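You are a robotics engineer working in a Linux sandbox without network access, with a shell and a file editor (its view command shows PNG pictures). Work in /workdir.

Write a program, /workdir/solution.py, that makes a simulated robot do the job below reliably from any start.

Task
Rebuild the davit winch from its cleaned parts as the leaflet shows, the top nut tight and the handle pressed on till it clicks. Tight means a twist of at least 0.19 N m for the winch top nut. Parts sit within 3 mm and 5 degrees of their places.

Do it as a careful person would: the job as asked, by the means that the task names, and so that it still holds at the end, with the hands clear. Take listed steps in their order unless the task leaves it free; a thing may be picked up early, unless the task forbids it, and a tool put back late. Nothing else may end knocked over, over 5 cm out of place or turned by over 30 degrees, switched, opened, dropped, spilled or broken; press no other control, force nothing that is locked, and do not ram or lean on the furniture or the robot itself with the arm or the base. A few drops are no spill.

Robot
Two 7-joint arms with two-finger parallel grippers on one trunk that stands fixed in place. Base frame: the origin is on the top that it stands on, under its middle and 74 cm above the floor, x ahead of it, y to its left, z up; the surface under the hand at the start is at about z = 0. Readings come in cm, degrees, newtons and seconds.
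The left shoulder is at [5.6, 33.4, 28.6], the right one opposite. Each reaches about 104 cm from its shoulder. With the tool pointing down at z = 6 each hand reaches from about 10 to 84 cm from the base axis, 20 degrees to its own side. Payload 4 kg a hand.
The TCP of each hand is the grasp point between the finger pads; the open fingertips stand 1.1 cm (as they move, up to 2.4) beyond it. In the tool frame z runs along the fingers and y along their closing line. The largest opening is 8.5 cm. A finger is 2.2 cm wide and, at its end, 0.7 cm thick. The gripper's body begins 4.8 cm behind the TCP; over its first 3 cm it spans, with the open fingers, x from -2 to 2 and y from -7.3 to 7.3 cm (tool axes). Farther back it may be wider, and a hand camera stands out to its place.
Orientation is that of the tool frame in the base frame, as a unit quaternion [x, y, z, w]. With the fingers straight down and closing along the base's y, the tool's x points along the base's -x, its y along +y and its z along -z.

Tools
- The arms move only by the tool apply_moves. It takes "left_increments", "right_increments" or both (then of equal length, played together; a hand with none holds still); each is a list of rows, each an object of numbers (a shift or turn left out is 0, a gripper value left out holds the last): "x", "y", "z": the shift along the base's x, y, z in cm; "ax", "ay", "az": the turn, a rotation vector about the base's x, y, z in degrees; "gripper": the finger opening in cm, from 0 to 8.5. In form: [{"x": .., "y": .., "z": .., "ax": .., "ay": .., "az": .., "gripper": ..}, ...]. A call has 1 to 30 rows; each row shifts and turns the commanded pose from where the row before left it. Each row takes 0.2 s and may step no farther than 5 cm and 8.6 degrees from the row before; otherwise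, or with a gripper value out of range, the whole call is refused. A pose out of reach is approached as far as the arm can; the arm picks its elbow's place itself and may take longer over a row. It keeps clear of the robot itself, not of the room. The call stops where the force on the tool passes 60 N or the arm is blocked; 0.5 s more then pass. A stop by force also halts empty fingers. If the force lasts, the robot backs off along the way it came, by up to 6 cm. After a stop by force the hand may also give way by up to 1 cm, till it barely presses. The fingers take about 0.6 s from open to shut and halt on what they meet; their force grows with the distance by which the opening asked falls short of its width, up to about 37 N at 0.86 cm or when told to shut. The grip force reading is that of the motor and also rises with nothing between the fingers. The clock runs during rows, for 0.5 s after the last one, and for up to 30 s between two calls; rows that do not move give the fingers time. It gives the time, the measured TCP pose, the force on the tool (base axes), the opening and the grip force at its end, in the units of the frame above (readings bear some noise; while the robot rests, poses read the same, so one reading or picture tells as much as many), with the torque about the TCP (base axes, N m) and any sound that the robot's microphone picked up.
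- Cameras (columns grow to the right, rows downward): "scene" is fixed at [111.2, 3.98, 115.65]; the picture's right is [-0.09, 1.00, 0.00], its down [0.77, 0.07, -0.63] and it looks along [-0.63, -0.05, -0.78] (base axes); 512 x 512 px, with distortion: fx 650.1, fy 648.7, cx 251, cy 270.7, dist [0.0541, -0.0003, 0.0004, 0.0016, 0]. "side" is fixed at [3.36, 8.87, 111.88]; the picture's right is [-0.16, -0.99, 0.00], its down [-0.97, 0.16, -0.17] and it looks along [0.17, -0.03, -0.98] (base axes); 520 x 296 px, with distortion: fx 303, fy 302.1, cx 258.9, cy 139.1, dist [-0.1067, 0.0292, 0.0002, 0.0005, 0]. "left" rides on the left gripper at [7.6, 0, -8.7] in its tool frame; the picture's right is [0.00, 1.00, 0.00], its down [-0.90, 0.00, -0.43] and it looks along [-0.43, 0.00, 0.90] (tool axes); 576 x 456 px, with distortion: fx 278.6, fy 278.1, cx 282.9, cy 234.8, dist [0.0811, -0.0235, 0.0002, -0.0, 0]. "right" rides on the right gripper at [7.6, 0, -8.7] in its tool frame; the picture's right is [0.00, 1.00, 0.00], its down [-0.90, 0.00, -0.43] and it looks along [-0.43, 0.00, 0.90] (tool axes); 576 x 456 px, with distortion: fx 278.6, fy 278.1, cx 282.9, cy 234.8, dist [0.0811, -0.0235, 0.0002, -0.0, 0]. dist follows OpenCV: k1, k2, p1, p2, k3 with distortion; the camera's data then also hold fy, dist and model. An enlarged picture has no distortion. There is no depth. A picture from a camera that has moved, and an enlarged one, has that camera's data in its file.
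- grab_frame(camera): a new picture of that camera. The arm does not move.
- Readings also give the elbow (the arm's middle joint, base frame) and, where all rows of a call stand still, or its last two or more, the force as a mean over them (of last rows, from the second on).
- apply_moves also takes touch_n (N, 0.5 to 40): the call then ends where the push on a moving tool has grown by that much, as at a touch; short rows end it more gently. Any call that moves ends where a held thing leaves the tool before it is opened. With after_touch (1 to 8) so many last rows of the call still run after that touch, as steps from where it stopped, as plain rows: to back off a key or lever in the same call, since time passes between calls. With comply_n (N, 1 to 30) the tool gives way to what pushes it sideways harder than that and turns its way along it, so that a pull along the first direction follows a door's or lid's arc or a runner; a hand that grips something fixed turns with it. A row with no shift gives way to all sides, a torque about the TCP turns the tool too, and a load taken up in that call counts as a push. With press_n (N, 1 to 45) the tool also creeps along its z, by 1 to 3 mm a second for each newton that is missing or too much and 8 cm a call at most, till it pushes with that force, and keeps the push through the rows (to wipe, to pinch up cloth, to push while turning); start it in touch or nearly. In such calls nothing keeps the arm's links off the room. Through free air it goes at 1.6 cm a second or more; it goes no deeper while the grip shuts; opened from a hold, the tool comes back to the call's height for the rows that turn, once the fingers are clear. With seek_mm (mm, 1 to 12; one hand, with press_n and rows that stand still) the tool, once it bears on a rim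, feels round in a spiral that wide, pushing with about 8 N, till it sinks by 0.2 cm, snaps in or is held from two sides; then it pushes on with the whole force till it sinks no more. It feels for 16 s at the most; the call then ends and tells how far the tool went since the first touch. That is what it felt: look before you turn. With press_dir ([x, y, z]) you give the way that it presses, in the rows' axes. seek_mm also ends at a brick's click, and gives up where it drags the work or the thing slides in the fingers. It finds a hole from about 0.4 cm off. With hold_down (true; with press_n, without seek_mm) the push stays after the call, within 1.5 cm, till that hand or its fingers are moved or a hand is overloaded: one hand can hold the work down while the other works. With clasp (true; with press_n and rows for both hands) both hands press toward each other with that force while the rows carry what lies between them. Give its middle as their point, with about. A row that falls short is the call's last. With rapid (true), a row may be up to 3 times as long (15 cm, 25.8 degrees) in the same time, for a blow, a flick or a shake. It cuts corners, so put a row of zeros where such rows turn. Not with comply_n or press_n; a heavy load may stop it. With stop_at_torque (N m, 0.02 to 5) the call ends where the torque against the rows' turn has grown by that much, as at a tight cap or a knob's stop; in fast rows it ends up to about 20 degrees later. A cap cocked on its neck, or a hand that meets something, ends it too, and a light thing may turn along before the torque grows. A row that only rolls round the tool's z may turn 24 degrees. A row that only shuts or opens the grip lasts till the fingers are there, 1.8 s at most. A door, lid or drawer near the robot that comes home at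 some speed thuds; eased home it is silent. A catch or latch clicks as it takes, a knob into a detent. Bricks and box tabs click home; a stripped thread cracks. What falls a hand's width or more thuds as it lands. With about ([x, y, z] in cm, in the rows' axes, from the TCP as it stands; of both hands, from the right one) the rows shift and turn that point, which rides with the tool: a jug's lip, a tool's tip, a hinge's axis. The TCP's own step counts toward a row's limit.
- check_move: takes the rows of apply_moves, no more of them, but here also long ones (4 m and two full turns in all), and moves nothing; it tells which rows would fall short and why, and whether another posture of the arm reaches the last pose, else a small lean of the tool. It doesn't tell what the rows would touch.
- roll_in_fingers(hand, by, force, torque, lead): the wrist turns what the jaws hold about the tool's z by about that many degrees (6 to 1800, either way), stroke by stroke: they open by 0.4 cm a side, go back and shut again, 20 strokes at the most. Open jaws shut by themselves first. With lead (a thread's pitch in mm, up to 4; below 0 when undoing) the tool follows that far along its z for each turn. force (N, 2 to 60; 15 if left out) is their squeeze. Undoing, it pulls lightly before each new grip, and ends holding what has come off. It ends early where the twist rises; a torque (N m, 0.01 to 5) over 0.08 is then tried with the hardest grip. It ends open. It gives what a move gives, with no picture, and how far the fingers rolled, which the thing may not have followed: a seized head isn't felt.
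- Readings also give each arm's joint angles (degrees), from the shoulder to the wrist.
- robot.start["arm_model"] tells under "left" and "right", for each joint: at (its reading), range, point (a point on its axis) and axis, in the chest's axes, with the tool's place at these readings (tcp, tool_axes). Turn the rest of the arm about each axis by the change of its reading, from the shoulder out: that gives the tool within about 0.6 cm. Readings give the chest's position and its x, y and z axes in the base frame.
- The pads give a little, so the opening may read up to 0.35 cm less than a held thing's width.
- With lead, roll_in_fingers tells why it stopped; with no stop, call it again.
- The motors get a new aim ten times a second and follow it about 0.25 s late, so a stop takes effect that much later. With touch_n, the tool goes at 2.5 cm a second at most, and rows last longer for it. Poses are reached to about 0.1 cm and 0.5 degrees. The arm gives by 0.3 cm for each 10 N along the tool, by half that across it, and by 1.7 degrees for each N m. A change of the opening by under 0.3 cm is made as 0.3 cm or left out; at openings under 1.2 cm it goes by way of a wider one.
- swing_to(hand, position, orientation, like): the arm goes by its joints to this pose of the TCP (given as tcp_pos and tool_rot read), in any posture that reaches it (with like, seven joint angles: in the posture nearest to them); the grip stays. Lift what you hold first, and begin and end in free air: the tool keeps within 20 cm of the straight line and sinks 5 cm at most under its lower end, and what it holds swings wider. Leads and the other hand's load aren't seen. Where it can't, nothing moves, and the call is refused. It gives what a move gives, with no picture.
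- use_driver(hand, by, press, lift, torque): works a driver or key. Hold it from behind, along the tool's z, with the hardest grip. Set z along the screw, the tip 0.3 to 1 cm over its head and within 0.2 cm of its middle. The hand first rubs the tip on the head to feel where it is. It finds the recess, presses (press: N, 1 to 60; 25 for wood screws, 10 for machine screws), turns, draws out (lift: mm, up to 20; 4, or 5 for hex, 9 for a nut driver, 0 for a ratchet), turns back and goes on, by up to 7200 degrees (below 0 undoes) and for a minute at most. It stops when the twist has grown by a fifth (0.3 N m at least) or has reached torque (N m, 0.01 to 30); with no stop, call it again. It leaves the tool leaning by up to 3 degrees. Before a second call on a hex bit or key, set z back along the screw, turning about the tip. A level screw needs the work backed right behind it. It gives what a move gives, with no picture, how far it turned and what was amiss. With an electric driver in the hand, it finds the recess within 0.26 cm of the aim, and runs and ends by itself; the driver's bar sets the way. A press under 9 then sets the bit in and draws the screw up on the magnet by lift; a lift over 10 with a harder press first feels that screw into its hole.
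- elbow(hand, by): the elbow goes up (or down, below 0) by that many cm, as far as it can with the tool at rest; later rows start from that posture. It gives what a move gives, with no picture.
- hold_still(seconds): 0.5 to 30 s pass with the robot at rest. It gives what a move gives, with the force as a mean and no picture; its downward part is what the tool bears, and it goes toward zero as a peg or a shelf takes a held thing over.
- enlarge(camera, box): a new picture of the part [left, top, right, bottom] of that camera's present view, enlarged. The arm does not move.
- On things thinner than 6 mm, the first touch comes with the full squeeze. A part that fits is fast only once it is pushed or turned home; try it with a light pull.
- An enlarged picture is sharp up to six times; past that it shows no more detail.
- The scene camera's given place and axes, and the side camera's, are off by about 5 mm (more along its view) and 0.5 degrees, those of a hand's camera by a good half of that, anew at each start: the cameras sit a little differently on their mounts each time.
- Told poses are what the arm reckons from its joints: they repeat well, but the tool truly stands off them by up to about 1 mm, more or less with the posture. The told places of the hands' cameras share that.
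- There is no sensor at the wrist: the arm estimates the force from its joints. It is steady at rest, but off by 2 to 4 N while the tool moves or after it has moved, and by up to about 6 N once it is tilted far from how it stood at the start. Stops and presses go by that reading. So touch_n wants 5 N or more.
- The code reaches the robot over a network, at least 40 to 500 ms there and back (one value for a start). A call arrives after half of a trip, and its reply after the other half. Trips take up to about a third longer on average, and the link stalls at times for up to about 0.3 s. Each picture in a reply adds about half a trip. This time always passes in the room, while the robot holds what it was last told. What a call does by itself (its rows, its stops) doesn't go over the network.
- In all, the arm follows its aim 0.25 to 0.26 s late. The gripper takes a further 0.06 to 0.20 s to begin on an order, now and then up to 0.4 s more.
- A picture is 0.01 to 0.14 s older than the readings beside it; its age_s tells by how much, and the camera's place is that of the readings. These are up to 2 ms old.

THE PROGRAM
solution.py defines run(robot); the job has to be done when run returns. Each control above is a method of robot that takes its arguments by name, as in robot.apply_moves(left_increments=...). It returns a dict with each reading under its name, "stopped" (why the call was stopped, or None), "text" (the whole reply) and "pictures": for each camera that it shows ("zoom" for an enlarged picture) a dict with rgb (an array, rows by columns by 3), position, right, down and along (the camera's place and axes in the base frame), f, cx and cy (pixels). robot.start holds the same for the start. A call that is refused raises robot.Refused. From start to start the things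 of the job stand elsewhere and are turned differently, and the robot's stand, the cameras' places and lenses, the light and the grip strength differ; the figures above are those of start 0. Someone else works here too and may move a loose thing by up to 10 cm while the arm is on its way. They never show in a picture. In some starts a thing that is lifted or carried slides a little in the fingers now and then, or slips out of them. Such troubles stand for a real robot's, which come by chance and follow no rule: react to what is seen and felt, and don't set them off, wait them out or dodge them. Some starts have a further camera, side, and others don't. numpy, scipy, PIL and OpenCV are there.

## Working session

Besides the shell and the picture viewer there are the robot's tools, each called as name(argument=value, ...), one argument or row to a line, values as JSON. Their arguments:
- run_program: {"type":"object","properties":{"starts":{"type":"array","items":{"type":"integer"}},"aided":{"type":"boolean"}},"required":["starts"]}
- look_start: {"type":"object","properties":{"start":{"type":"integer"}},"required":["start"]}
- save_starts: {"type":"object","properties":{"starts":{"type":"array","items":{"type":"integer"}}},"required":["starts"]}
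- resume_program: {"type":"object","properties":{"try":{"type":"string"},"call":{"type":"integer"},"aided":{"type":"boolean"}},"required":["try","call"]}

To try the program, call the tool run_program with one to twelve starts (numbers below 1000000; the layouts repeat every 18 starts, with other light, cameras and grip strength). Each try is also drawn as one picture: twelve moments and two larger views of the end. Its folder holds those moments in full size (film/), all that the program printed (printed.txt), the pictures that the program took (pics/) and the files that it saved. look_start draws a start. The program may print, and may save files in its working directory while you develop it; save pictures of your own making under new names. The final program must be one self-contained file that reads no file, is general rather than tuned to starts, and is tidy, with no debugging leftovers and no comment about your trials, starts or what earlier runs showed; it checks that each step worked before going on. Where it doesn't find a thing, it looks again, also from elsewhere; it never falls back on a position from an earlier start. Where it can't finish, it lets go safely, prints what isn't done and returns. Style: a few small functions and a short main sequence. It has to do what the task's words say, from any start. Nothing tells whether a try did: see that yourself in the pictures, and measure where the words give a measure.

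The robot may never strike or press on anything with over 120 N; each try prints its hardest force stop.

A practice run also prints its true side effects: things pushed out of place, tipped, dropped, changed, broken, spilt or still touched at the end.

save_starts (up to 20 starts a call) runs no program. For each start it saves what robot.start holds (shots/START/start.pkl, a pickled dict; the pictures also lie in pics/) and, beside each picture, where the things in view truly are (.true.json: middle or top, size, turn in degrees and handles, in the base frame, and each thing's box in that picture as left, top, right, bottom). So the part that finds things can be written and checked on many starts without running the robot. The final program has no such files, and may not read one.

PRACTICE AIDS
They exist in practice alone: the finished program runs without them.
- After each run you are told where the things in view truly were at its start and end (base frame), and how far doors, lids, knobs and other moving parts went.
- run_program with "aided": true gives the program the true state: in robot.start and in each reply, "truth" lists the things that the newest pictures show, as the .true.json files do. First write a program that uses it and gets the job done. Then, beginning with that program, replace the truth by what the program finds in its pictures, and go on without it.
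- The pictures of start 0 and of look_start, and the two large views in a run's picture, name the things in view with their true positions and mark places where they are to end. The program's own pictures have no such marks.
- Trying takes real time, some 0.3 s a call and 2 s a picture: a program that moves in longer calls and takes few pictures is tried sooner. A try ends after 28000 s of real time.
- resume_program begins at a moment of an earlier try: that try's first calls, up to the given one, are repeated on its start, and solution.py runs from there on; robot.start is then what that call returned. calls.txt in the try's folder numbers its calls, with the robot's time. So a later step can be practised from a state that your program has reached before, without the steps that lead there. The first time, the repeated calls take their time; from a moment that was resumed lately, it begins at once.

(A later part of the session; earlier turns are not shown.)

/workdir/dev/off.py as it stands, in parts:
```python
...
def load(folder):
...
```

```bash
cd /workdir && cat src/60_handling.py src/25_kinds.py
```

```text
# ---------------------------------------------------------------- handling

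THREAD_PITCH, NUT_TWIST = 2.0, 0.26  # mm, N m


def approach(bench):
    """Go above a part and look at it again, until the plan for it holds."""
    plan = choose(bench)
    for _ in range(5):
        log_plan(bench, plan)  # DEV
        arm, part, tool = bench.use(plan.arm), plan.part, plan.hold.tool
        arm.travel(HOVER @ tool, tool)
        arm.grip(plan.hold.width + PLAY)
        look_again(bench, arm, part)
        plan = choose(bench)
        change = difference(tool, plan.hold.tool)
        if plan.arm is arm and plan.part is part and norm(change[:3]) < 1.2 and norm(change[3:]) < 20:
            return plan
    raise Trouble(f"no steady way to the {part.kind.name} was found")


def pick_up(plan):
    """Take the part from just below the hand and lift it."""
    arm, hold, name = plan.arm, plan.hold, plan.part.kind.name
    above = shift(*2.2 * (hold.pose[:3, 2] if lean_of(hold.pose) < 45 else np.array([0, 0, 1]))) @ hold.tool
    if abs(arm.opening - hold.width - PLAY) > 0.3:
        arm.grip(hold.width + PLAY)
    if arm.move(above, step=1, touch_n=14):
        arm.settle(above)
        arm.move(hold.tool, step=0.6, touch_n=9)
    if norm(difference(arm.pose, hold.tool)[:3]) > 0.3:
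        raise Trouble(f"the fingers met something at the {name}")
    arm.load = Load(plan.part, inv(arm.pose) @ hold.pose, hold.width, arm.pose)
    arm.grip(0)
    log('  gripped', arm.opening, hold.width)  # DEV
    if arm.opening > hold.width + 0.2:
        raise Trouble(f"the {name} sits askew in the fingers")
    arm.move(above, step=1, touch_n=25)
    if arm.reply["stopped"]:
        raise Trouble(f"the {name} is stuck")
    arm.rise()


def let_go(arm):
    """Open the fingers a little and lift them off the part."""
    load, arm.load = arm.load, None
    load.part.pose = arm.pose @ load.pose
    arm.grip(load.width + PLAY)
    arm.move(shift(z=2.5) @ arm.pose, step=1)


def set_down(arm, tool):
    """Set the held part down with the tool in that pose."""
    part = arm.load.part
    arm.travel(shift(z=3) @ tool, tool)
    arm.move(shift(z=-0.2) @ tool, step=0.5, touch_n=7)
    let_go(arm)
    if lean_of(part.pose) < 45:
        part.pose = shift(*part.pose[:2, 3], apply(part.pose, part.kind.shape.corners)[:, 2].min()) @ turn(z=yaw_of(part.pose))


def held_sighting(view, arm):
    """The held part in the picture. If it is not where it was gripped, it may have slid or swung between the pads."""
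    kind, pads, found = arm.load.part.kind, shift(z=finger_reach(arm.load.width) - 0.5), []
    for drop, ahead, swing in product((0, 0.4, 0.8), (0, 0.3, -0.3), (0, 10, -10)):
        pose = shift(z=-drop) @ arm.pose @ shift(ahead) @ pads @ turn(y=swing) @ inv(pads) @ arm.load.pose
        found.append(sighting(view, kind, pose, (0.3, 0.15, 3, 5), 0.2, 0.9 if found else 1.0))
        if found[0].support > SURE:
            break
    return surest(found)


def measure_held(bench, arm):
    """Measure how the part sits in the hand. Returns how far the pedestal seems shifted from here."""
    load, part = arm.load, arm.load.part
    shape = part.kind.shape
    arm.rest()
    part.pose = arm.pose @ load.pose
    view = arm.look(apply(part.pose, (0, 0, shape.size[2] * 0.8)), 2 * shape.size[1] + 7)
    dump(bench, 'held', index=bench.parts.index(part), pose=load.pose)  # DEV
    seen = held_sighting(view, arm)
    log_held(bench, view, part, seen)  # DEV
    if seen.support < 0.3:
        raise Trouble(f"the {part.kind.name} is not seen in the fingers")
    part.pose, load.pose = seen.pose, inv(arm.pose) @ seen.pose
    view.screens += [(other.kind.shape, other.pose) for other in bench.parts if other.seated or other is part]
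    base = fit(view, PEDESTAL.shape, bench.base, (0.1, 0.02, 0.02, 0.3))
    log('  base', difference(bench.base, base), support(view, PEDESTAL.shape, base))  # DEV
    return base @ inv(bench.base)


def line_up(bench, arm, goal):
    """Bring the held part just over its pin or shaft. Returns the tool's pose for the goal."""
    top = TRAY_TOP + bench.step.top
    arm.travel(at_height(goal, top + 1.2) @ inv(arm.load.pose), goal @ inv(arm.load.pose))
    tool = measure_held(bench, arm) @ goal @ inv(arm.load.pose)
    arm.settle(shift(z=top + 0.5 - goal[2, 3]) @ tool)
    return tool


def lower(bench, arm, goal):
    """Lower the held part over its pin or shaft, until it rests at the goal."""
    arm.clicked = False
    for _ in range(4):
        tool = line_up(bench, arm, goal)
        arm.move(shift(z=-0.25) @ tool, step=0.5, touch_n=14)
        log('  lowered', difference(tool, arm.pose), arm.force)  # DEV
        if arm.pose[2, 3] - tool[2, 3] < 0.4:
            return
    raise Trouble(f"the {arm.load.part.kind.name} does not go on")


def screw_down(arm):
    """Turn the nut down its thread until it is tight."""
    for _ in range(6):
        arm.read(arm.robot.roll_in_fingers(hand=arm.name, by=1440, lead=THREAD_PITCH, torque=NUT_TWIST))
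        log('  rolled', arm.robot.n, arm.pose[:3, 3], arm.reply['fingers rolled'], arm.reply['stopped'], arm.reply.get('heard', ''))  # DEV
        if "torque" in (arm.reply["stopped"] or ""):
            return
    raise Trouble("the top nut does not get tight")


def press_home(arm, hub):
    """Press on the handle's hub with shut fingers, harder each time, until it clicks."""
    tool = shift(*apply(hub, (0, 0, 1.7 + finger_reach(0)))) @ pointing(yaw_of(arm.pose), 0)
    arm.grip(0)
    arm.settle(shift(z=1.5) @ tool)
    for limit in {"touch_n": 25}, {"touch_n": 40}, {}:
        if not arm.clicked:
            arm.move(shift(z=-4) @ tool, step=0.2, **limit)
            log('  pressed', arm.robot.n, limit, arm.pose[:3, 3] - tool[:3, 3], arm.clicked)  # DEV
    arm.move(shift(z=4) @ tool)
    if not arm.clicked:
        raise Trouble("the handle does not click")


def check_seat(bench, arm, part, seat):
    """Look whether the part sits on its seat."""
    part.pose = seat
    arm.rest()
    look_again(bench, arm, part)
    miss, period = difference(seat, part.pose), part.kind.period
    twist = abs((miss[5] + period / 2) % period - period / 2) if period > 30 else 0
    log('RESULT', bench.robot.n, part.kind.name, miss, versus(bench, part, part.kind))  # DEV
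    if norm(miss[:2]) > 0.3 or miss[2] > 0.3 or lean_of(part.pose) > 5 or twist > 4:
        raise Trouble(f"the {part.kind.name} does not sit right")
    part.pose = seat


def mount(bench, plan):
    """Fit the held part. One that slips out on the way may still have come down on its seat."""
    arm, part, seat = plan.arm, plan.part, shift(z=-bench.step.short) @ plan.goal
    try:
        lower(bench, arm, plan.goal)
        if part.kind is NUT:
            screw_down(arm)
        let_go(arm)
        arm.move(shift(z=4) @ arm.pose)
    except Lost as lost:
        log('LOST', lost, 'call', bench.robot.n, arm.pose[:3, 3])  # DEV
        let_go(arm)
        arm.travel(HOVER @ plan.goal @ plan.grasp)
    check_seat(bench, arm, part, seat)
    if part.kind is HANDLE:
        press_home(arm, seat)
    part.seated = True


def recover(bench):
    """Free the working hand after a mishap: what it still holds goes back to where it was taken."""
    arm = bench.arm
    bench.failures.append((arm, arm.aim))
    if arm.load and norm(difference(arm.pose, arm.load.origin)[:3]) > 0.5 and arm.opening > 0.5:
        with suppress(Trouble):
            set_down(arm, arm.load.origin)
    if arm.load:
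        bench.parts.remove(arm.load.part)
        let_go(arm)
    arm.rise()


def do_step(bench, step):
    """Bring a part to its seat, by way of a free place if need be."""
    bench.step, bench.failures, effort = step, [], 0
    for arm in bench.arms:
        arm.carry = CARRY_OVER_HANDLE if step.kind is HANDLE else CARRY
    for _ in range(12):
        try:
            survey(bench, [step.kind], bench.arm.pose[:3, 3], effort)
            effort = effort + 1 if bench.lacks(step.kind) else 0
            plan = approach(bench)
            pick_up(plan)
            if plan.direct:
                return mount(bench, plan)
            set_down(plan.arm, plan.goal @ plan.grasp)
        except Trouble as trouble:
            log('TROUBLE', trouble, 'call', bench.robot.n)  # DEV
            dump(bench, 'trouble')  # DEV
            recover(bench)
    raise Trouble(f"the {step.kind.name} could not be fitted")


def run(robot):
    robot = Rec(robot)  # DEV
    bench, undone = Bench(robot), list(STEPS)
    try:
        get_bearings(bench)
        survey(bench, SMALL_KINDS + BIG_KINDS, apply(bench.base, (0, 40, 0)))
        log_survey(bench)  # DEV
        while undone:
            do_step(bench, undone[0])
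            undone.pop(0)
        print("The winch is rebuilt: the top nut is tight and the handle has clicked.")
    except Trouble as trouble:
        print(f"Stopped: {trouble}. Not fitted: {', '.join(step.kind.name for step in undone)}.")
    for arm in bench.arms:
        with suppress(Trouble):
            arm.park()

# ---------------------------------------------------------------- parts

@dataclass(eq=False)
class Kind:
    """A sort of part, the same after a turn by its period (0 if round), which may also lie in other ways.

    It is gripped across its width with the lowest point of the pads at the grip point,
    at one of the tilts, and at one of the yaws or at any. If only a piece of it is fit to be pinched, that is its core.
    """
    name: str
    shape: Shape
    period: float
    lying: tuple
    width: float = 0.0
    grip: tuple = (0, 0, 0.25)
    tilts: tuple = (0, 26, 38, 45, 52, 60)
    yaws: tuple = ()
    core: list = None

    @property
    def rests(self):
        return [(np.eye(4), self.period)] + [(rest, 360) for rest in self.lying]


def on_side(*rolls):
    return [turn(x=90) @ turn(z=roll) for roll in rolls]


PEDESTAL = Kind("pedestal", pedestal_shape(), 90, ())
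DECK = Shape(PEDESTAL.shape.solids[:3], spacing=0.25)
LARGE_GEAR = Kind("large gear", gear(2.05, 1.835, 1.228, 25), 14.4, on_side(0, 7.2), 4.1)
SMALL_GEAR = Kind("small gear", gear(1.34, 1.13, 0.428, 16), 22.5, on_side(0, 11.25), 2.65)
CARRIER = Kind("carrier", carrier_shape(), 120, (), 3.52, (0, 0, 0.65), core=rod((1.76, 0.4), (1.76, 1.85)))
PAWL = Kind("pawl", pawl_shape(), 360, on_side(-9.4), 2.45, (0.64, 0, 0.25), yaws=(90, 270))
BEARING = Kind("bearing", tube(1.76, 2.6, 1.235, 1.29), 0, on_side(0), 3.52, (0, 0, 0.8))
SPACER = Kind("spacer", tube(1.685, 1.6, 1.235, 1.336), 0, on_side(0), 3.37, (0, 0, 0.3))
DRUM = Kind("drum", drum_shape(), 0, (), 5.8, (0, 0, 8.8), (0,), core=rod((2.9, 8.2), (2.9, 10.3)))
PLATE = Kind("top plate", tube(2.6, 0.4, 0.94, 1.04), 0, (), 5.2, (0, 0, -0.1), (0,))
NUT = Kind("top nut", gear(1.755, 1.64, 0.93, 30, 1.2, 0.39), 12, on_side(0, 6), 3.46, (0, 0, 0.3), (0,))
HANDLE = Kind("handle", handle_shape(), 360, (turn(x=90), turn(x=-90)), 1.72, (6.5, 0, 0.35), (0,), (0,),
              box((6.5, 8.5), (-0.83, 0.83), (0.45, 1.37)))
SMALL_KINDS = LARGE_GEAR, SMALL_GEAR, PAWL, BEARING, SPACER, NUT
BIG_KINDS = DRUM, HANDLE, CARRIER, PLATE


@dataclass(eq=False)
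class Step:
    """A part, its seat on the pedestal, the top of the pin or shaft that it goes over, and how far short it is let go."""
    kind: Kind
    seat: np.ndarray
    top: float = 15.8
    short: float = 0.0


# The order of the leaflet. The small gears are turned so that they mesh with the large one.
STEPS = [Step(LARGE_GEAR, shift(z=1.97)),
         *[Step(SMALL_GEAR, shift(*polar(PIN_RING, angle), 1.97) @ turn(z=11.25 + angle * 41 / 16), 4.27) for angle in (0, 120, 240)],
         Step(CARRIER, shift(z=3.4)),
         *[Step(PAWL, shift(z=3.48) @ seat, 5.05) for seat in PAWL_SEATS],
         Step(BEARING, shift(z=5.26)), Step(SPACER, shift(z=7.86)), Step(BEARING, shift(z=9.46)),
         Step(DRUM, shift(z=1.97)), Step(PLATE, shift(z=12.48), short=0.5), Step(NUT, shift(z=12.88), short=1.3),
         Step(HANDLE, shift(z=14.4) @ turn(z=-90))]


@dataclass(eq=False)
class Part:
    kind: Kind
    pose: np.ndarray
    support: float = 0.0
    seated: bool = False

    @property
    def middle(self):
        return apply(self.pose, self.kind.shape.middle)
```

```bash
cd /workdir && ls runs/015_start8/ runs/018_start8 runs/023_start62 && grep -v "^    play" runs/023_start62/log.txt | tail -60 | cut -c1-260
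```

```text
runs/015_start8/:
calls.txt
film.png
log.txt
look_behind.png
look_left.png
look_right.png
printed.txt
rec.pkl
solution.py

runs/018_start8:
calls.txt
film.png
log.txt
printed.txt
rec.pkl
solution.py

runs/023_start62:
calls.txt
film.png
log.txt
printed.txt
solution.py
state.pkl
SWING left 1 [-2.63 32.13  8.94] [ 28.    5.5  -2.8  65.    0.5 109.5  -0.7] [-145.63   69.04   68.01  129.05  -34.2    79.51 -119.78] left hand would fall short: row 4, 5, 6 (row 4: joint 4 at its end (1 is at the shoulder); short by 21.3 cm and 39.0 degrees;
UNWIND left [ 27.8   5.7  -2.7  64.9   0.2 109.7  -0.6]
SWING left 2 [-2.63 32.13  8.94] [ 27.8   5.7  -2.7  64.9   0.2 109.7  -0.6] [-145.63   69.04   68.01  129.05  -34.2    79.51 -119.78] left hand would fall short: row 4, 5, 6 (row 4: joint 4 at its end (1 is at the shoulder); short by 21.3 cm and 39.0 degrees;
UNWIND left [ 28.    5.5  -2.8  65.    0.5 109.5  -0.8]
SWING left 3 [-2.63 32.13  8.94] [ 28.    5.5  -2.8  65.    0.5 109.5  -0.8] [-145.63   69.04   68.01  129.05  -34.2    79.51 -119.78] left hand would fall short: row 4, 5, 6 (row 4: joint 4 at its end (1 is at the shoulder); short by 21.3 cm and 39.0 degrees;
TROUBLE the arm does not get there call 465
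PLAN aside pawl right 12.86 [-1.01 32.51  0.7 ] tilt 52 w 1.22 yaw -170 -140 [26.42 22.29  4.15] call 465 t 1099.50
SWING right 0 [-2.63 32.13  8.94] [-39.3  28.3  59.   70.8 -24.3  93.4  93.8] [ 126.94   75.69   31.06   40.36   20.04   82.12 -109.82] right hand would fall short: row 4, 5, 6 (row 4: the arm would meet the other arm; short by 19.5 cm and 29.0 degrees; anothe
UNWIND right [ 27.2   5.7  -3.5  64.8   0.5 109.7  -0.6]
SWING right 1 [-2.63 32.13  8.94] [ 27.2   5.7  -3.5  64.8   0.5 109.7  -0.6] [ 126.94   75.69   31.06   40.36   20.04   82.12 -109.82] right hand would fall short: row 4, 5, 6 (row 4: the arm would meet the other arm; short by 19.5 cm and 29.0 degrees; anothe
UNWIND right [ 27.1   5.4  -3.5  65.2   0.2 109.3  -0.5]
SWING right 2 [-2.63 32.13  8.94] [ 27.1   5.4  -3.5  65.2   0.2 109.3  -0.5] [ 126.94   75.69   31.06   40.36   20.04   82.12 -109.82] right hand would fall short: row 4, 5, 6 (row 4: the arm would meet the other arm; short by 19.4 cm and 28.0 degrees; anothe
UNWIND right [ 27.1   5.4  -3.5  65.2   0.2 109.3  -0.5]
SWING right 3 [-2.63 32.13  8.94] [ 27.1   5.4  -3.5  65.2   0.2 109.3  -0.5] [ 126.94   75.69   31.06   40.36   20.04   82.12 -109.82] right hand would fall short: row 4, 5, 6 (row 4: the arm would meet the other arm; short by 19.4 cm and 28.0 degrees; anothe
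TROUBLE the arm does not get there call 496
PLAN aside pawl right 12.33 [-1.01 32.51  0.7 ] tilt 26 w 1.22 yaw 10 40 [26.3  22.19  4.44] call 496 t 1137.60
SWING right 0 [-2.79 32.1   9.24] [ 27.1   5.4  -3.5  65.2   0.2 109.3  -0.5] [103.55  62.84 -16.77  48.84  41.12  79.25  66.27] right hand would fall short: row 7, 8, 9 (row 7: the arm would meet the other arm; short by 19.3 cm and 14.0 degrees; another postu
UNWIND right [ 27.1   5.4  -3.5  65.2   0.2 109.3  -0.5]
SWING right 1 [-2.79 32.1   9.24] [ 27.1   5.4  -3.5  65.2   0.2 109.3  -0.5] [103.55  62.84 -16.77  48.84  41.12  79.25  66.27] right hand would fall short: row 7, 8, 9 (row 7: the arm would meet the other arm; short by 19.3 cm and 14.0 degrees; another postu
UNWIND right [ 27.1   5.4  -3.5  65.2   0.2 109.3  -0.5]
SWING right 2 [-2.79 32.1   9.24] [ 27.1   5.4  -3.5  65.2   0.2 109.3  -0.5] [103.55  62.84 -16.77  48.84  41.12  79.25  66.27] right hand would fall short: row 7, 8, 9 (row 7: the arm would meet the other arm; short by 19.3 cm and 14.0 degrees; another postu
UNWIND right [ 27.1   5.4  -3.5  65.2   0.2 109.3  -0.5]
SWING right 3 [-2.79 32.1   9.24] [ 27.1   5.4  -3.5  65.2   0.2 109.3  -0.5] [103.55  62.84 -16.77  48.84  41.12  79.25  66.27] right hand would fall short: row 7, 8, 9 (row 7: the arm would meet the other arm; short by 19.3 cm and 14.0 degrees; another postu
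TROUBLE the arm does not get there call 521
PLAN aside pawl left 13.16 [-1.01 32.51  0.7 ] tilt 52 w 1.22 yaw -170 -110 [27.16 21.83  4.15] call 521 t 1122.70
SWING left 0 [-2.63 32.13  8.94] [-39.5  28.3  58.5  70.8 -23.7  93.3  93.5] [-145.63   69.04   68.01  129.05  -34.2    79.51 -119.78] left hand would fall short: row 4, 5, 6 (row 4: joint 4 at its end (1 is at the shoulder); short by 21.3 cm and 39.0 degrees;
UNWIND left [ 27.2   5.6  -3.3  64.9   0.2 109.5  -0.6]
SWING left 1 [-2.63 32.13  8.94] [ 27.2   5.6  -3.3  64.9   0.2 109.5  -0.6] [-145.63   69.04   68.01  129.05  -34.2    79.51 -119.78] left hand would fall short: row 4, 5, 6 (row 4: joint 4 at its end (1 is at the shoulder); short by 21.3 cm and 39.0 degrees;
UNWIND left [ 27.2   5.6  -3.3  64.9   0.2 109.5  -0.7]
SWING left 2 [-2.63 32.13  8.94] [ 27.2   5.6  -3.3  64.9   0.2 109.5  -0.7] [-145.63   69.04   68.01  129.05  -34.2    79.51 -119.78] left hand would fall short: row 4, 5, 6 (row 4: joint 4 at its end (1 is at the shoulder); short by 21.3 cm and 39.0 degrees;
UNWIND left [ 27.2   5.5  -3.3  65.    0.2 109.5  -0.6]
SWING left 3 [-2.63 32.13  8.94] [ 27.2   5.5  -3.3  65.    0.2 109.5  -0.6] [-145.63   69.04   68.01  129.05  -34.2    79.51 -119.78] left hand would fall short: row 4, 5, 6 (row 4: joint 4 at its end (1 is at the shoulder); short by 21.3 cm and 39.0 degrees;
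TROUBLE the arm does not get there call 552
PLAN aside pawl right 15.86 [-1.01 32.51  0.7 ] tilt 52 w 1.22 yaw -170 -140 [26.42 22.29  4.15] call 552 t 1157.90
SWING right 0 [-2.63 32.13  8.94] [-39.3  27.9  58.2  71.  -23.2  92.8  92.9] [ 126.94   75.69   31.06   40.36   20.04   82.12 -109.82] right hand would fall short: row 4, 5, 6 (row 4: the arm would meet the other arm; short by 19.4 cm and 28.0 degrees; anothe
UNWIND right [ 26.9   5.5  -3.7  65.    0.2 109.4  -0.7]
SWING right 1 [-2.63 32.13  8.94] [ 26.9   5.5  -3.7  65.    0.2 109.4  -0.7] [ 126.94   75.69   31.06   40.36   20.04   82.12 -109.82] right hand would fall short: row 4, 5, 6 (row 4: the arm would meet the other arm; short by 19.4 cm and 28.0 degrees; anothe
UNWIND right [ 27.1   5.6  -3.8  64.9   0.7 109.6  -0.4]
SWING right 2 [-2.63 32.13  8.94] [ 27.1   5.6  -3.8  64.9   0.7 109.6  -0.4] [ 126.94   75.69   31.06   40.36   20.04   82.12 -109.82] right hand would fall short: row 4, 5, 6 (row 4: the arm would meet the other arm; short by 19.5 cm and 29.0 degrees; anothe
UNWIND right [ 26.9   5.5  -3.7  65.    0.2 109.4  -0.3]
SWING right 3 [-2.63 32.13  8.94] [ 26.9   5.5  -3.7  65.    0.2 109.4  -0.3] [ 126.94   75.69   31.06   40.36   20.04   82.12 -109.82] right hand would fall short: row 4, 5, 6 (row 4: the arm would meet the other arm; short by 19.4 cm and 28.0 degrees; anothe
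TROUBLE the arm does not get there call 583
PLAN aside pawl right 15.33 [-1.01 32.51  0.7 ] tilt 26 w 1.22 yaw 10 40 [26.3  22.19  4.44] call 583 t 1195.00
SWING right 0 [-2.79 32.1   9.24] [ 26.9   5.5  -3.7  65.    0.2 109.4  -0.3] [103.55  62.84 -16.77  48.84  41.12  79.25  66.27] right hand would fall short: row 7, 8, 9 (row 7: the arm would meet the other arm; short by 19.3 cm and 14.0 degrees; another postu
UNWIND right [ 27.1   5.6  -3.8  64.9   0.7 109.6  -0.4]
SWING right 1 [-2.79 32.1   9.24] [ 27.1   5.6  -3.8  64.9   0.7 109.6  -0.4] [103.55  62.84 -16.77  48.84  41.12  79.25  66.27] right hand would fall short: row 7, 8, 9 (row 7: the arm would meet the other arm; short by 19.5 cm and 14.0 degrees; another postu
UNWIND right [ 26.9   5.5  -3.7  65.    0.2 109.4  -0.3]
SWING right 2 [-2.79 32.1   9.24] [ 26.9   5.5  -3.7  65.    0.2 109.4  -0.3] [103.55  62.84 -16.77  48.84  41.12  79.25  66.27] right hand would fall short: row 7, 8, 9 (row 7: the arm would meet the other arm; short by 19.3 cm and 14.0 degrees; another postu
UNWIND right [ 27.1   5.6  -3.8  64.9   0.7 109.6  -0.4]
SWING right 3 [-2.79 32.1   9.24] [ 27.1   5.6  -3.8  64.9   0.7 109.6  -0.4] [103.55  62.84 -16.77  48.84  41.12  79.25  66.27] right hand would fall short: row 7, 8, 9 (row 7: the arm would meet the other arm; short by 19.5 cm and 14.0 degrees; another postu
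TROUBLE the arm does not get there call 608
PLAN aside pawl left 16.16 [-1.01 32.51  0.7 ] tilt 52 w 1.22 yaw -170 -110 [27.16 21.83  4.15] call 608 t 1181.50
SWING left 0 [-2.63 32.13  8.94] [-39.4  28.3  58.7  70.7 -23.8  93.4  93.4] [-145.63   69.04   68.01  129.05  -34.2    79.51 -119.78] left hand would fall short: row 4, 5, 6 (row 4: joint 4 at its end (1 is at the shoulder); short by 21.3 cm and 39.0 degrees;
UNWIND left [ 27.1   5.6  -3.8  65.    0.6 109.4  -0.9]
SWING left 1 [-2.63 32.13  8.94] [ 27.1   5.6  -3.8  65.    0.6 109.4  -0.9] [-145.63   69.04   68.01  129.05  -34.2    79.51 -119.78] left hand would fall short: row 4, 5, 6 (row 4: joint 4 at its end (1 is at the shoulder); short by 21.3 cm and 39.0 degrees;
UNWIND left [ 26.8   5.5  -3.7  65.1   0.1 109.4  -0.5]
SWING left 2 [-2.63 32.13  8.94] [ 26.8   5.5  -3.7  65.1   0.1 109.4  -0.5] [-145.63   69.04   68.01  129.05  -34.2    79.51 -119.78] left hand would fall short: row 4, 5, 6 (row 4: joint 4 at its end (1 is at the shoulder); short by 21.3 cm and 39.0 degrees;
UNWIND left [ 27.2   5.6  -3.9  65.    0.8 109.4  -1. ]
SWING left 3 [-2.63 32.13  8.94] [ 27.2   5.6  -3.9  65.    0.8 109.4  -1. ] [-145.63   69.04   68.01  129.05  -34.2    79.51 -119.78] left hand would fall short: row 4, 5, 6 (row 4: joint 4 at its end (1 is at the shoulder); short by 21.3 cm and 39.0 degrees;
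TROUBLE the arm does not get there call 639
```

View /workdir/runs/015_start8/look_behind.png

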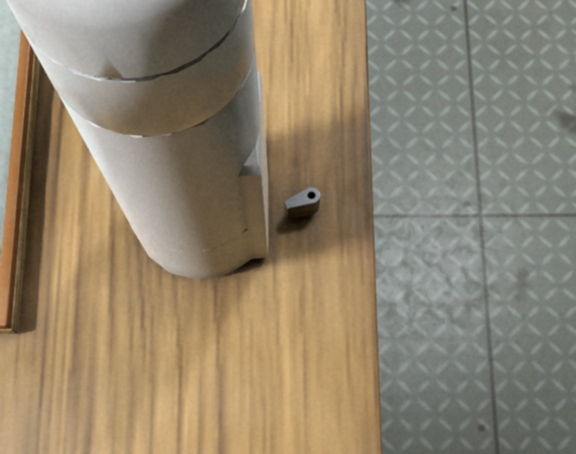

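```bash
cd /workdir && python3 - <<'E'
import pickle,glob
f=sorted(glob.glob('shots/*/start.pkl'))[0]
s=pickle.load(open(f,'rb'))
print(s['arm_model']['left']['range'])
E
cat runs/018_start8/printed.txt | cut -c1-300 | head -50; tail -40 runs/018_start8/solution.py; cat tmp/v4.py; cat dev/rec.py; cat dev/build.sh
```

```text
[[-175.0, 175.0], [-126.0, 126.0], [-175.0, 175.0], [2.0, 145.0], [-175.0, 175.0], [-117.0, 117.0], [-175.0, 175.0]]
own 0 35 26 ['12.2,26.0 joint 4 at ', '11.5,26.0 joint 4 at ', '11.8,26.0  body']
own 0 35 33.4 ['14.2,33.4  body', '14.1,33.4  body', '16.5,33.4  body']
own 0 35 40 ['12.2,40.0 joint 4 at ', '11.5,40.0 joint 4 at ', '13.8,40.0  body']
own 0 50 26 ['9.9,26.0  body', '10.2,26.0  body', '10.2,26.0  body']
own 0 50 33.4 ['12.0,33.4  body', '14.3,33.4  body', '14.2,33.4  body']
own 0 50 40 ['10.2,40.0  body', '11.2,40.0  body', '9.9,40.0  body']
own 45 50 26 ['13.5,26.0  body', '13.5,26.0  body', '15.2,26.0  body']
own 45 50 33.4 ['13.1,33.4  body', '14.8,33.4  body', '14.9,33.4  body']
own 45 50 40 ['6.0,40.0  body', '11.0,40.0  body', '10.5,40.0  body']
own -45 45 26 ['5.4,26.0  body', '10.2,26.0  body', '9.6,26.0  body']
own -45 45 33.4 ['13.2,33.4  body', '14.6,33.4  body', '14.8,33.4  body']
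own -45 45 40 ['13.9,40.0  body', '13.8,40.0  body', '14.2,40.0  body']
own 90 60 26 ['18.2,26.0  body', '21.1,26.0 joint 4 at ', '20.0,26.0  body']
own 90 60 33.4 ['16.1,33.4  body', '15.9,33.4  body', '17.2,33.4  body']
own 90 60 40 ['ok', '11.5,40.0  body', '10.0,40.0  body']
own -90 60 26 ['5.9,26.0  body', '10.8,26.0  body', '9.9,26.0  body']
own -90 60 33.4 ['16.2,33.4  body', '16.2,33.4  body', '16.1,33.4  body']
own -90 60 40 ['18.4,40.0  body', '20.0,40.0 joint 4, 7 ', '19.7,40.0  body']
own -70 50 26 ['ok', '9.7,26.0  body', '9.3,26.0  body']
own -70 50 33.4 ['14.9,33.4  body', '14.9,33.4  body', '15.4,33.4  body']
own -70 50 40 ['16.5,40.0 joint 4 at ', '17.1,40.0 joint 4 at ', '17.4,40.0  body']
behind 90 50 [ -92.9   32.6   31.4  102.5   10.9   91.5 -147.5] ['-4.3,32.5  body', '-4.3,32.5  body', '-3.9,32.5  body']
behind 90 62 [ -92.3   41.3   31.4   98.9   12.3   97.7 -147.2] ['-3.8,32.5  body', '-3.8,32.5  body', '-5.0,32.5  body']
behind 135 50 [-109.8   39.1   42.1   94.8   -8.9  103.6 -156.8] ['-0.6,32.5  body', '-1.9,32.5  body', '-2.0,32.5  body']
behind 135 62 [-112.6   47.5   40.2   90.2   -7.8  111.6 -154.6] ['-0.1,32.5  body', '-1.9,32.5  body', '-2.0,32.5  body']
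behind 180 50 [161.1  58.7 -78.8  99.4  12.2  92.9 111.7] ['ok', '-1.6,32.5  body', '-2.0,32.5  body']
behind 180 62 [163.2  65.8 -75.6  95.3   8.6  98.  112.3] ['ok', '-1.6,32.5  body', '-2.2,32.5  body']
pole 180 0 ['ok', '6.9,0.0  body', '3.8,-8.0  body', '22.3,-16.0 joint 4 at ']
pole 180 30 ['ok', '16.9,0.0  body', '7.7,-8.0  body', '5.6,-16.0! joint 4 at ']
pole 180 60 ['9.3,10.0  body', '9.2,0.0!  body', '10.9,-8.0  body', '15.1,-16.0! joint 4, 7 ']
pole 150 60 ['30.3,10.0  body', '14.1,0.0  body', '26.8,-8.0  body', '1.7,-16.0!  body']
no way to [30. -5. 22.] -150.0 [  99.8   34.8   15.9  111.6   45.6   73.6 -143.9]
other -90 30 ['11.5,26.0  body', '15.9,26.0 r arm', '17.9,33.4  body', '22.3,33.4 r arm', '17.9,40.0  body', '22.3,40.0 r arm']
other -90 60 ['ok', '9.8,26.0 r arm', '16.4,33.4  body', '18.5,33.4 r arm', '18.5,40.0  body', '20.1,40.0 r arm']
other -110 50 ['9.0,26.0  body', '9.5,26.0 r arm', '19.2,33.4  body', '20.7,33.4 r arm', '19.1,40.0  body', '24.4,40.0 r arm']
other -135 50 ['12.9,26.0  body', '19.5,26.0 r arm', '21.0,33.4  body', '24.8,33.4 r arm', '28.0,40.0 r arm', '7.8,40.0! r arm']
4
    """Saves the bench's state, for working on it offline."""
    state = dict(what=what, n=bench.robot.n, base=bench.base, parts=[(p.kind.name, p.pose, p.support, p.seated) for p in bench.parts],
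                 leaflet=[bench.leaflet], mounts=[a.mount for a in bench.arms],
                 arm=bench.arm and bench.arm.name, step=STEPS.index(bench.step), poses=[a.pose for a in bench.arms], **more)
    with open('state.pkl', 'ab') as f: _pk.dump(state, f)

import re
def big(arm, poses):
    rows, start = [], arm.pose
    for pose in poses:
        rows.append(dict(zip(("x", "y", "z", "ax", "ay", "az"), difference(start, pose).tolist()))); start = pose
    return rows
def probe(robot, arm, start, way):
    t = robot.check_move(**{arm.name + '_increments': big(arm, [start, shift(*way) @ start])})['text']
    m = re.search(r'row (\d): (.*?); short by ([\d.]+)', t)
    if not m: return 'ok'
    end = start[:3, 3] + way - np.array(way) / norm(way) * float(m[3])
    return f"{end[0]:.1f},{end[1]:.1f}{'' if m[1] == '2' else '!'} {m[2][:11] if 'joint' in m[2] else m[2][-5:]}"
def go(arm, pose):
    try: arm.travel(pose); return True
    except Trouble: print('no way to', pose[:3, 3], yaw_of(pose), arm.joints)
def run(robot):
    robot = Rec(robot); bench = Bench(robot); L, R = bench.arms
    R.park(); L.grip(2)
    for yaw, tilt in ((0, 35), (0, 50), (45, 50), (-45, 45), (90, 60), (-90, 60), (-70, 50)):
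        if go(L, shift(28, 30, 22) @ pointing(yaw, tilt)):
            for y in (26, 33.4, 40):
                print('own', yaw, tilt, y, [probe(robot, L, shift(28, y, z) @ pointing(yaw, tilt), (-23, 0, 0)) for z in (2, 10, 22)])
    for yaw, tilt in ((90, 50), (90, 62), (135, 50), (135, 62), (180, 50), (180, 62)):
        if go(L, shift(-12, 50, 24) @ pointing(yaw, tilt)):
            print('behind', yaw, tilt, L.joints, [probe(robot, L, shift(-15, 32.5, z) @ pointing(yaw, tilt), (16, 0, 0)) for z in (1.5, 8, 22)])
    L.park(); R.grip(2)
    for yaw, tilt in (180, 0), (180, 30), (180, 60), (150, 60), (-150, 60):
        if go(R, shift(30, -5, 22) @ pointing(yaw, tilt)):
            print('pole', yaw, tilt, [probe(robot, R, shift(33, y, 3) @ pointing(yaw, tilt), (-33, 0, 0)) for y in (10, 0, -8, -16)])
    for yaw, tilt in (-90, 30), (-90, 60), (-110, 50), (-135, 50):
        if go(R, shift(25, 20, 22) @ pointing(yaw, tilt)):
            print('other', yaw, tilt, [probe(robot, R, shift(28, y, z) @ pointing(yaw, tilt), (-23, 0, 0)) for y in (26, 33.4, 40) for z in (2, 22)])
    print(sum('SWING' in l for l in open('log.txt')))
    raise SystemExit
# fall-shorts with the state: run calls...
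import sys,pickle,re,numpy as np
exec(open('/workdir/src/10_poses.py').read()); np.set_printoptions(precision=0,suppress=True,linewidth=200)
def pickles(path):
    with open(path,'rb') as f:
        while True:
            try: yield pickle.load(f)
            except EOFError: return
r=sys.argv[1]; C=list(pickles(f'/workdir/runs/{r}/rec.pkl'))
for a in sys.argv[2:]:
    lo,hi=(list(map(int,a.split('-')))*2)[:2]
    for n in range(lo,hi+1):
        name,kw,o=C[n]; t=o.get('text') or o.get('refused') or ''
        h=kw.get('hand') or kw.get('camera') or ('left' if 'left_increments' in kw else 'right')
        why=' '.join(re.findall(r'\(row \d+: (.*?)\)\s*$',t,re.M))[:110] or o.get('refused','')
        s=''
        if h+'_tcp_pos' in o:
            P=np.eye(4); P[:3,:3]=Rotation.from_quat(o[h+'_tool_rot']).as_matrix(); p=np.array(o[h+'_tcp_pos'])
            s=f"{p} yaw {yaw_of(P):.0f} tilt {180-lean_of(P):.0f} wrist {p-31*P[:3,2]} elbow {np.array(o[h+'_elbow'])} j {np.array(o[h+'_joint angles'])}"
        if name=='swing_to': s+=f" -> {np.array(kw['position'])} like {np.array(kw['like'])}"
        print(n,name[:5],h,s,why)

# ---- development recorder
import pickle as _pk, time as _tm
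class Rec:
    def __init__(s, robot):
        s._r, s.start, s.Refused, s.log = robot, robot.start, robot.Refused, []
        s.n = -1; s._f = open('rec.pkl', 'wb'); s._put('start', {}, robot.start)
    def _put(s, name, kw, out):
        o = dict(out); s.last = out; s.n += 1
        if 'pictures' in o:
            o['pictures'] = {k: dict(v, rgb=cv2.imencode('.png', v['rgb'])[1]) for k, v in o['pictures'].items()}
        _pk.dump((name, kw, o), s._f); s._f.flush()
    def __getattr__(s, name):
        def call(**kw):
            try: out = getattr(s._r, name)(**kw)
            except s.Refused as e:
                s._put(name, kw, {'refused': str(e)}); raise
            s._put(name, kw, out); return out
        return call
#!/bin/bash
cd /workdir
if [ $# -eq 0 ]; then cat src/*.py | grep -v '# DEV$' > solution.py; else cat src/*.py "$@" > solution.py; fi
python3 -m py_compile solution.py
```

```bash
cd /workdir && grep -v "^    play" runs/023_start62/log.txt | grep -v "^SWING\|^UNWIND" | cut -c1-200 | sed -n 1,200p | grep -n "PLAN\|TROUBLE\|RESULT\|survey\|MISS" | head -60; cat dev/st.py; cat tmp/t4.py
```

```text
50:PLAN direct large gear right 4.93 [25.54 15.38  1.9 ] tilt 60 w 4.10 yaw 174 115 [34.88  2.92  5.48] call 97 t 310.10
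57:RESULT 122 large gear [-0.02  0.02  0.01 -0.05  0.01 57.76] true large gear off [-0.03  0.03 -0.02] tilt 0 yaw -149.0
58:PLAN direct small gear right 4.22 [24.31 29.33  1.9 ] tilt 45 w 2.65 yaw -32 -11 [40.    1.17  5.86] call 122 t 378.90
65:RESULT 144 small gear [-0.01  0.01  0.01  0.01  0.02  0.35] true small gear off [ 0.02  0.02 -0.02] tilt 0 yaw -87.0
66:PLAN direct small gear right 3.58 [28.37 33.24  1.9 ] tilt 52 w 2.65 yaw -126 139 [32.86  5.21  5.74] call 144 t 435.80
73:RESULT 166 small gear [  -0.08    0.01    0.02    0.04    0.01 -179.59] true small gear off [-0.12  0.04 -0.01] tilt 0 yaw -161.0
74:PLAN direct small gear left 4.05 [31.26 26.94  1.9 ] tilt 52 w 2.65 yaw -118 -116 [33.43 -2.45  5.74] call 166 t 248.30
81:RESULT 190 small gear [ 0.01  0.04  0.    0.12 -0.01 -0.52] true small gear off [-0.04  0.04 -0.03] tilt 0 yaw 123.0
82:PLAN direct carrier left 4.09 [42.34 16.6   2.12] tilt 52 w 3.52 yaw 113 60 [36.3   2.64  7.52] call 190 t 535.30
87:TROUBLE the carrier is not where it should be call 209
89:PLAN direct carrier left 2.30 [42.58  9.94  2.86] tilt 62 w 3.52 yaw 72 60 [36.3   2.64  7.52] call 215 t 588.60
96:RESULT 238 carrier [ 0.02 -0.04  0.    0.11  0.    0.1 ] true carrier off [-0.   -0.03 -0.07] tilt 0 yaw 30.0
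99:PLAN direct pawl left 3.57 [31.53 37.44  1.9 ] tilt 52 w 2.45 yaw 118 60 [37.89  5.27  7.65] call 252 t 651.50
106:RESULT 275 pawl [ 0.   -0.09 -0.   -0.04 -0.01 -1.33] true pawl off [ 0.03 -0.04 -0.02] tilt 0 yaw 150.0
107:PLAN aside pawl left 5.74 [48.66  6.51  1.9 ] tilt 0 w 1.17 yaw 95 155 [38.27 17.18  4.2 ] call 275 t 701.10
110:PLAN direct pawl left 3.45 [37.68 17.42  1.92] tilt 38 w 2.45 yaw 73 -180 [31.68  1.48  7.87] call 290 t 777.40
117:RESULT 313 pawl [-0.   -0.02  0.   -0.    0.01 -0.65] true pawl off [-0.04 -0.01 -0.01] tilt 0 yaw -90.0
118:PLAN aside pawl left 26.63 [17.99 39.76  0.71] tilt 26 w 2.43 yaw 180 -150 [27.18 31.18  4.48] call 313 t 812.80
120:TROUBLE the pawl is not where it should be call 317
121:PLAN aside bearing left 4.07 [55.36 33.57  1.3 ] tilt 12 w 3.52 yaw -177 -177 [33.89 31.43  4.86] call 318 t 837.50
124:PLAN aside pawl left 17.56 [53.49 30.63  0.48] tilt 0 w 1.40 yaw 179 -151 [38.88 18.1   4.08] call 333 t 904.70
126:PLAN aside pawl left 19.04 [51.65 29.8   1.75] tilt 0 w 1.52 yaw 178 -152 [36.71 16.93  3.81] call 337 t 917.40
128:PLAN aside pawl left 23.72 [53.69 31.12  0.7 ] tilt 0 w 2.46 yaw 179 -151 [39.01 18.15  3.89] call 341 t 929.10
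130:TROUBLE the pawl is not where it should be call 345
143:PLAN aside pawl left 29.64 [17.96 39.68  0.71] tilt 26 w 2.45 yaw 179 -151 [27.17 23.19  4.48] call 384 t 977.60
145:TROUBLE the pawl is not where it should be call 390
150:PLAN aside pawl right 9.86 [-1.01 32.51  0.7 ] tilt 52 w 1.22 yaw -170 -140 [26.42 22.29  4.15] call 403 t 1031.40
151:TROUBLE the arm does not get there call 434
152:PLAN aside pawl left 10.16 [-1.01 32.51  0.7 ] tilt 52 w 1.22 yaw -170 -110 [27.16 21.83  4.15] call 434 t 1075.90
153:TROUBLE the arm does not get there call 465
154:PLAN aside pawl right 12.86 [-1.01 32.51  0.7 ] tilt 52 w 1.22 yaw -170 -140 [26.42 22.29  4.15] call 465 t 1099.50
155:TROUBLE the arm does not get there call 496
156:PLAN aside pawl right 12.33 [-1.01 32.51  0.7 ] tilt 26 w 1.22 yaw 10 40 [26.3  22.19  4.44] call 496 t 1137.60
157:TROUBLE the arm does not get there call 521
158:PLAN aside pawl left 13.16 [-1.01 32.51  0.7 ] tilt 52 w 1.22 yaw -170 -110 [27.16 21.83  4.15] call 521 t 1122.70
159:TROUBLE the arm does not get there call 552
160:PLAN aside pawl right 15.86 [-1.01 32.51  0.7 ] tilt 52 w 1.22 yaw -170 -140 [26.42 22.29  4.15] call 552 t 1157.90
161:TROUBLE the arm does not get there call 583
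162:PLAN aside pawl right 15.33 [-1.01 32.51  0.7 ] tilt 26 w 1.22 yaw 10 40 [26.3  22.19  4.44] call 583 t 1195.00
163:TROUBLE the arm does not get there call 608
164:PLAN aside pawl left 16.16 [-1.01 32.51  0.7 ] tilt 52 w 1.22 yaw -170 -110 [27.16 21.83  4.15] call 608 t 1181.50
165:TROUBLE the arm does not get there call 639
# offline: rebuild bench and view for each dumped state
exec(open('/workdir/dev/off.py').read()); exec(open('/workdir/dev/truth.py').read())
def log(*a): print(*map(fmt, a))
def dump(*a, **k): pass
def pickles(path):
    with open(path, 'rb') as f:
        while True:
            try: yield pickle.load(f)
            except EOFError: return
def states(folder, what=None, only=None):
    """Yields (state, bench, view): view is the last enlarged picture (identify) or the next one (held, seated)."""
    calls = list(pickles(f'/workdir/runs/{folder}/rec.pkl'))
    start = calls[0][2]
    for p in start['pictures'].values(): p['rgb'] = cv2.imdecode(p['rgb'], 1)
    for s in pickles(f'/workdir/runs/{folder}/state.pkl'):
        if what and s['what'] != what or only and s['n'] not in only: continue
        robot = types.SimpleNamespace(start=start, n=s['n']); bench = Bench(robot); bench.base = s['base']
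        bench.parts = [Part(ALL[n], p, q, d) for n, p, q, d in s['parts']]
        bench.leaflet = s['leaflet'][0]
        n = s['n']; bench.step = STEPS[s.get('step', min(14, sum(p.seated for p in bench.parts)))]
        if s['what'] == 'held' and 'step' not in s: n = next(i for i in range(n + 1, len(calls)) if calls[i][0] == 'enlarge')
        else: n = next(i for i in range(n, 0, -1) if calls[i][0] == 'enlarge')
        last = next(c[2] for c in calls[n::-1] if 'left_tcp_pos' in c[2])
        for a, m in zip(bench.arms, s['mounts']): a.read(last); a.mount = m
        bench.arm = bench.arms[s['arm'] == 'right']; robot.last = o = calls[n][2]; robot.n = n
        pic = dict(o['pictures']['zoom']); pic['rgb'] = cv2.imdecode(pic['rgb'], 1)
        view = View(bench.arms[calls[n][1]['camera'] == 'right'], pic, s['point'] if 'point' in s else bench.parts[s['index']].middle if 'index' in s else (30, 0, 1)); view.rgb = pic['rgb']
        yield s, bench, view
exec(open('/workdir/dev/off.py').read()); exec(open('/workdir/dev/truth.py').read())
sys.path.insert(0, '/workdir/tmp'); from tr import truth
LEAF = {0: .1, 1: -.4, 5: -12.2, 6: -2.1, 12: -4.7, 17: -6.7}
def make(s):
    robot = types.SimpleNamespace(start=pickle.load(open(f'/workdir/shots/{s}/start.pkl', 'rb')))
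    b = Bench(robot); T = truth(s)
    for t in T:
        if t['name'] not in KINDS or 'pedestal' in t['name']: continue
        p = part_of(t)
        if t['tilt'] == 90: p.pose = shift(*t['centre']) @ turn(z=t['yaw']) @ p.kind.lying[0] @ shift(*-p.kind.shape.middle)
        p.support = .7; b.parts.append(p)
    ped = [t['centre'][:2] for t in T if 'pedestal' in t['name']] + [np.add(t['centre'][:2], (-10, 32)) for t in T if 'plate' in t['name']]
    b.base = shift(*ped[0], 1.2); b.leaflet = shift(ped[0][0] + 18.55, LEAF.get(s, ped[0][1] * 0.5), 0) @ turn(y=27)
    return b
for s in map(int, sys.argv[1:]):
    b = make(s); out = []; t = time.time()
    for step in STEPS:
        b.step, kind, seat = step, step.kind, step.seat; target = b.base @ shift(z=step.short) @ seat
        for k in range(5):
            t1 = time.time()
            try: w = choose(b)
            except Trouble:
                p = (b.loose(kind) or [Part(kind, np.eye(4))])[0]; out.append(f'{kind.name[:7]} NONE@{p.middle[0]:.0f},{p.middle[1]:.0f}'); break
            p = w.part; b.arm = w.arm
            if w.cost > 6 or not w.direct: out.append(f'{p.kind.name[:7]} {"" if w.direct else "ASIDE"} {w.arm.name[0]} t{180 - lean_of(w.hold.tool):.0f} w{w.hold.width:.1f} c{w.cost:.1f}/{w.hold.cost:.1f} {time.time() - t1:.0f}s')
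            if w.direct: break
            p.pose = w.goal if lean_of(w.goal) > 45 else shift(*w.goal[:2, 3], 1.2) @ turn(z=yaw_of(w.goal))
        p.pose, p.seated = b.base @ seat, True
    print(s, round(time.time() - t), '|'.join(out), flush=True)
```

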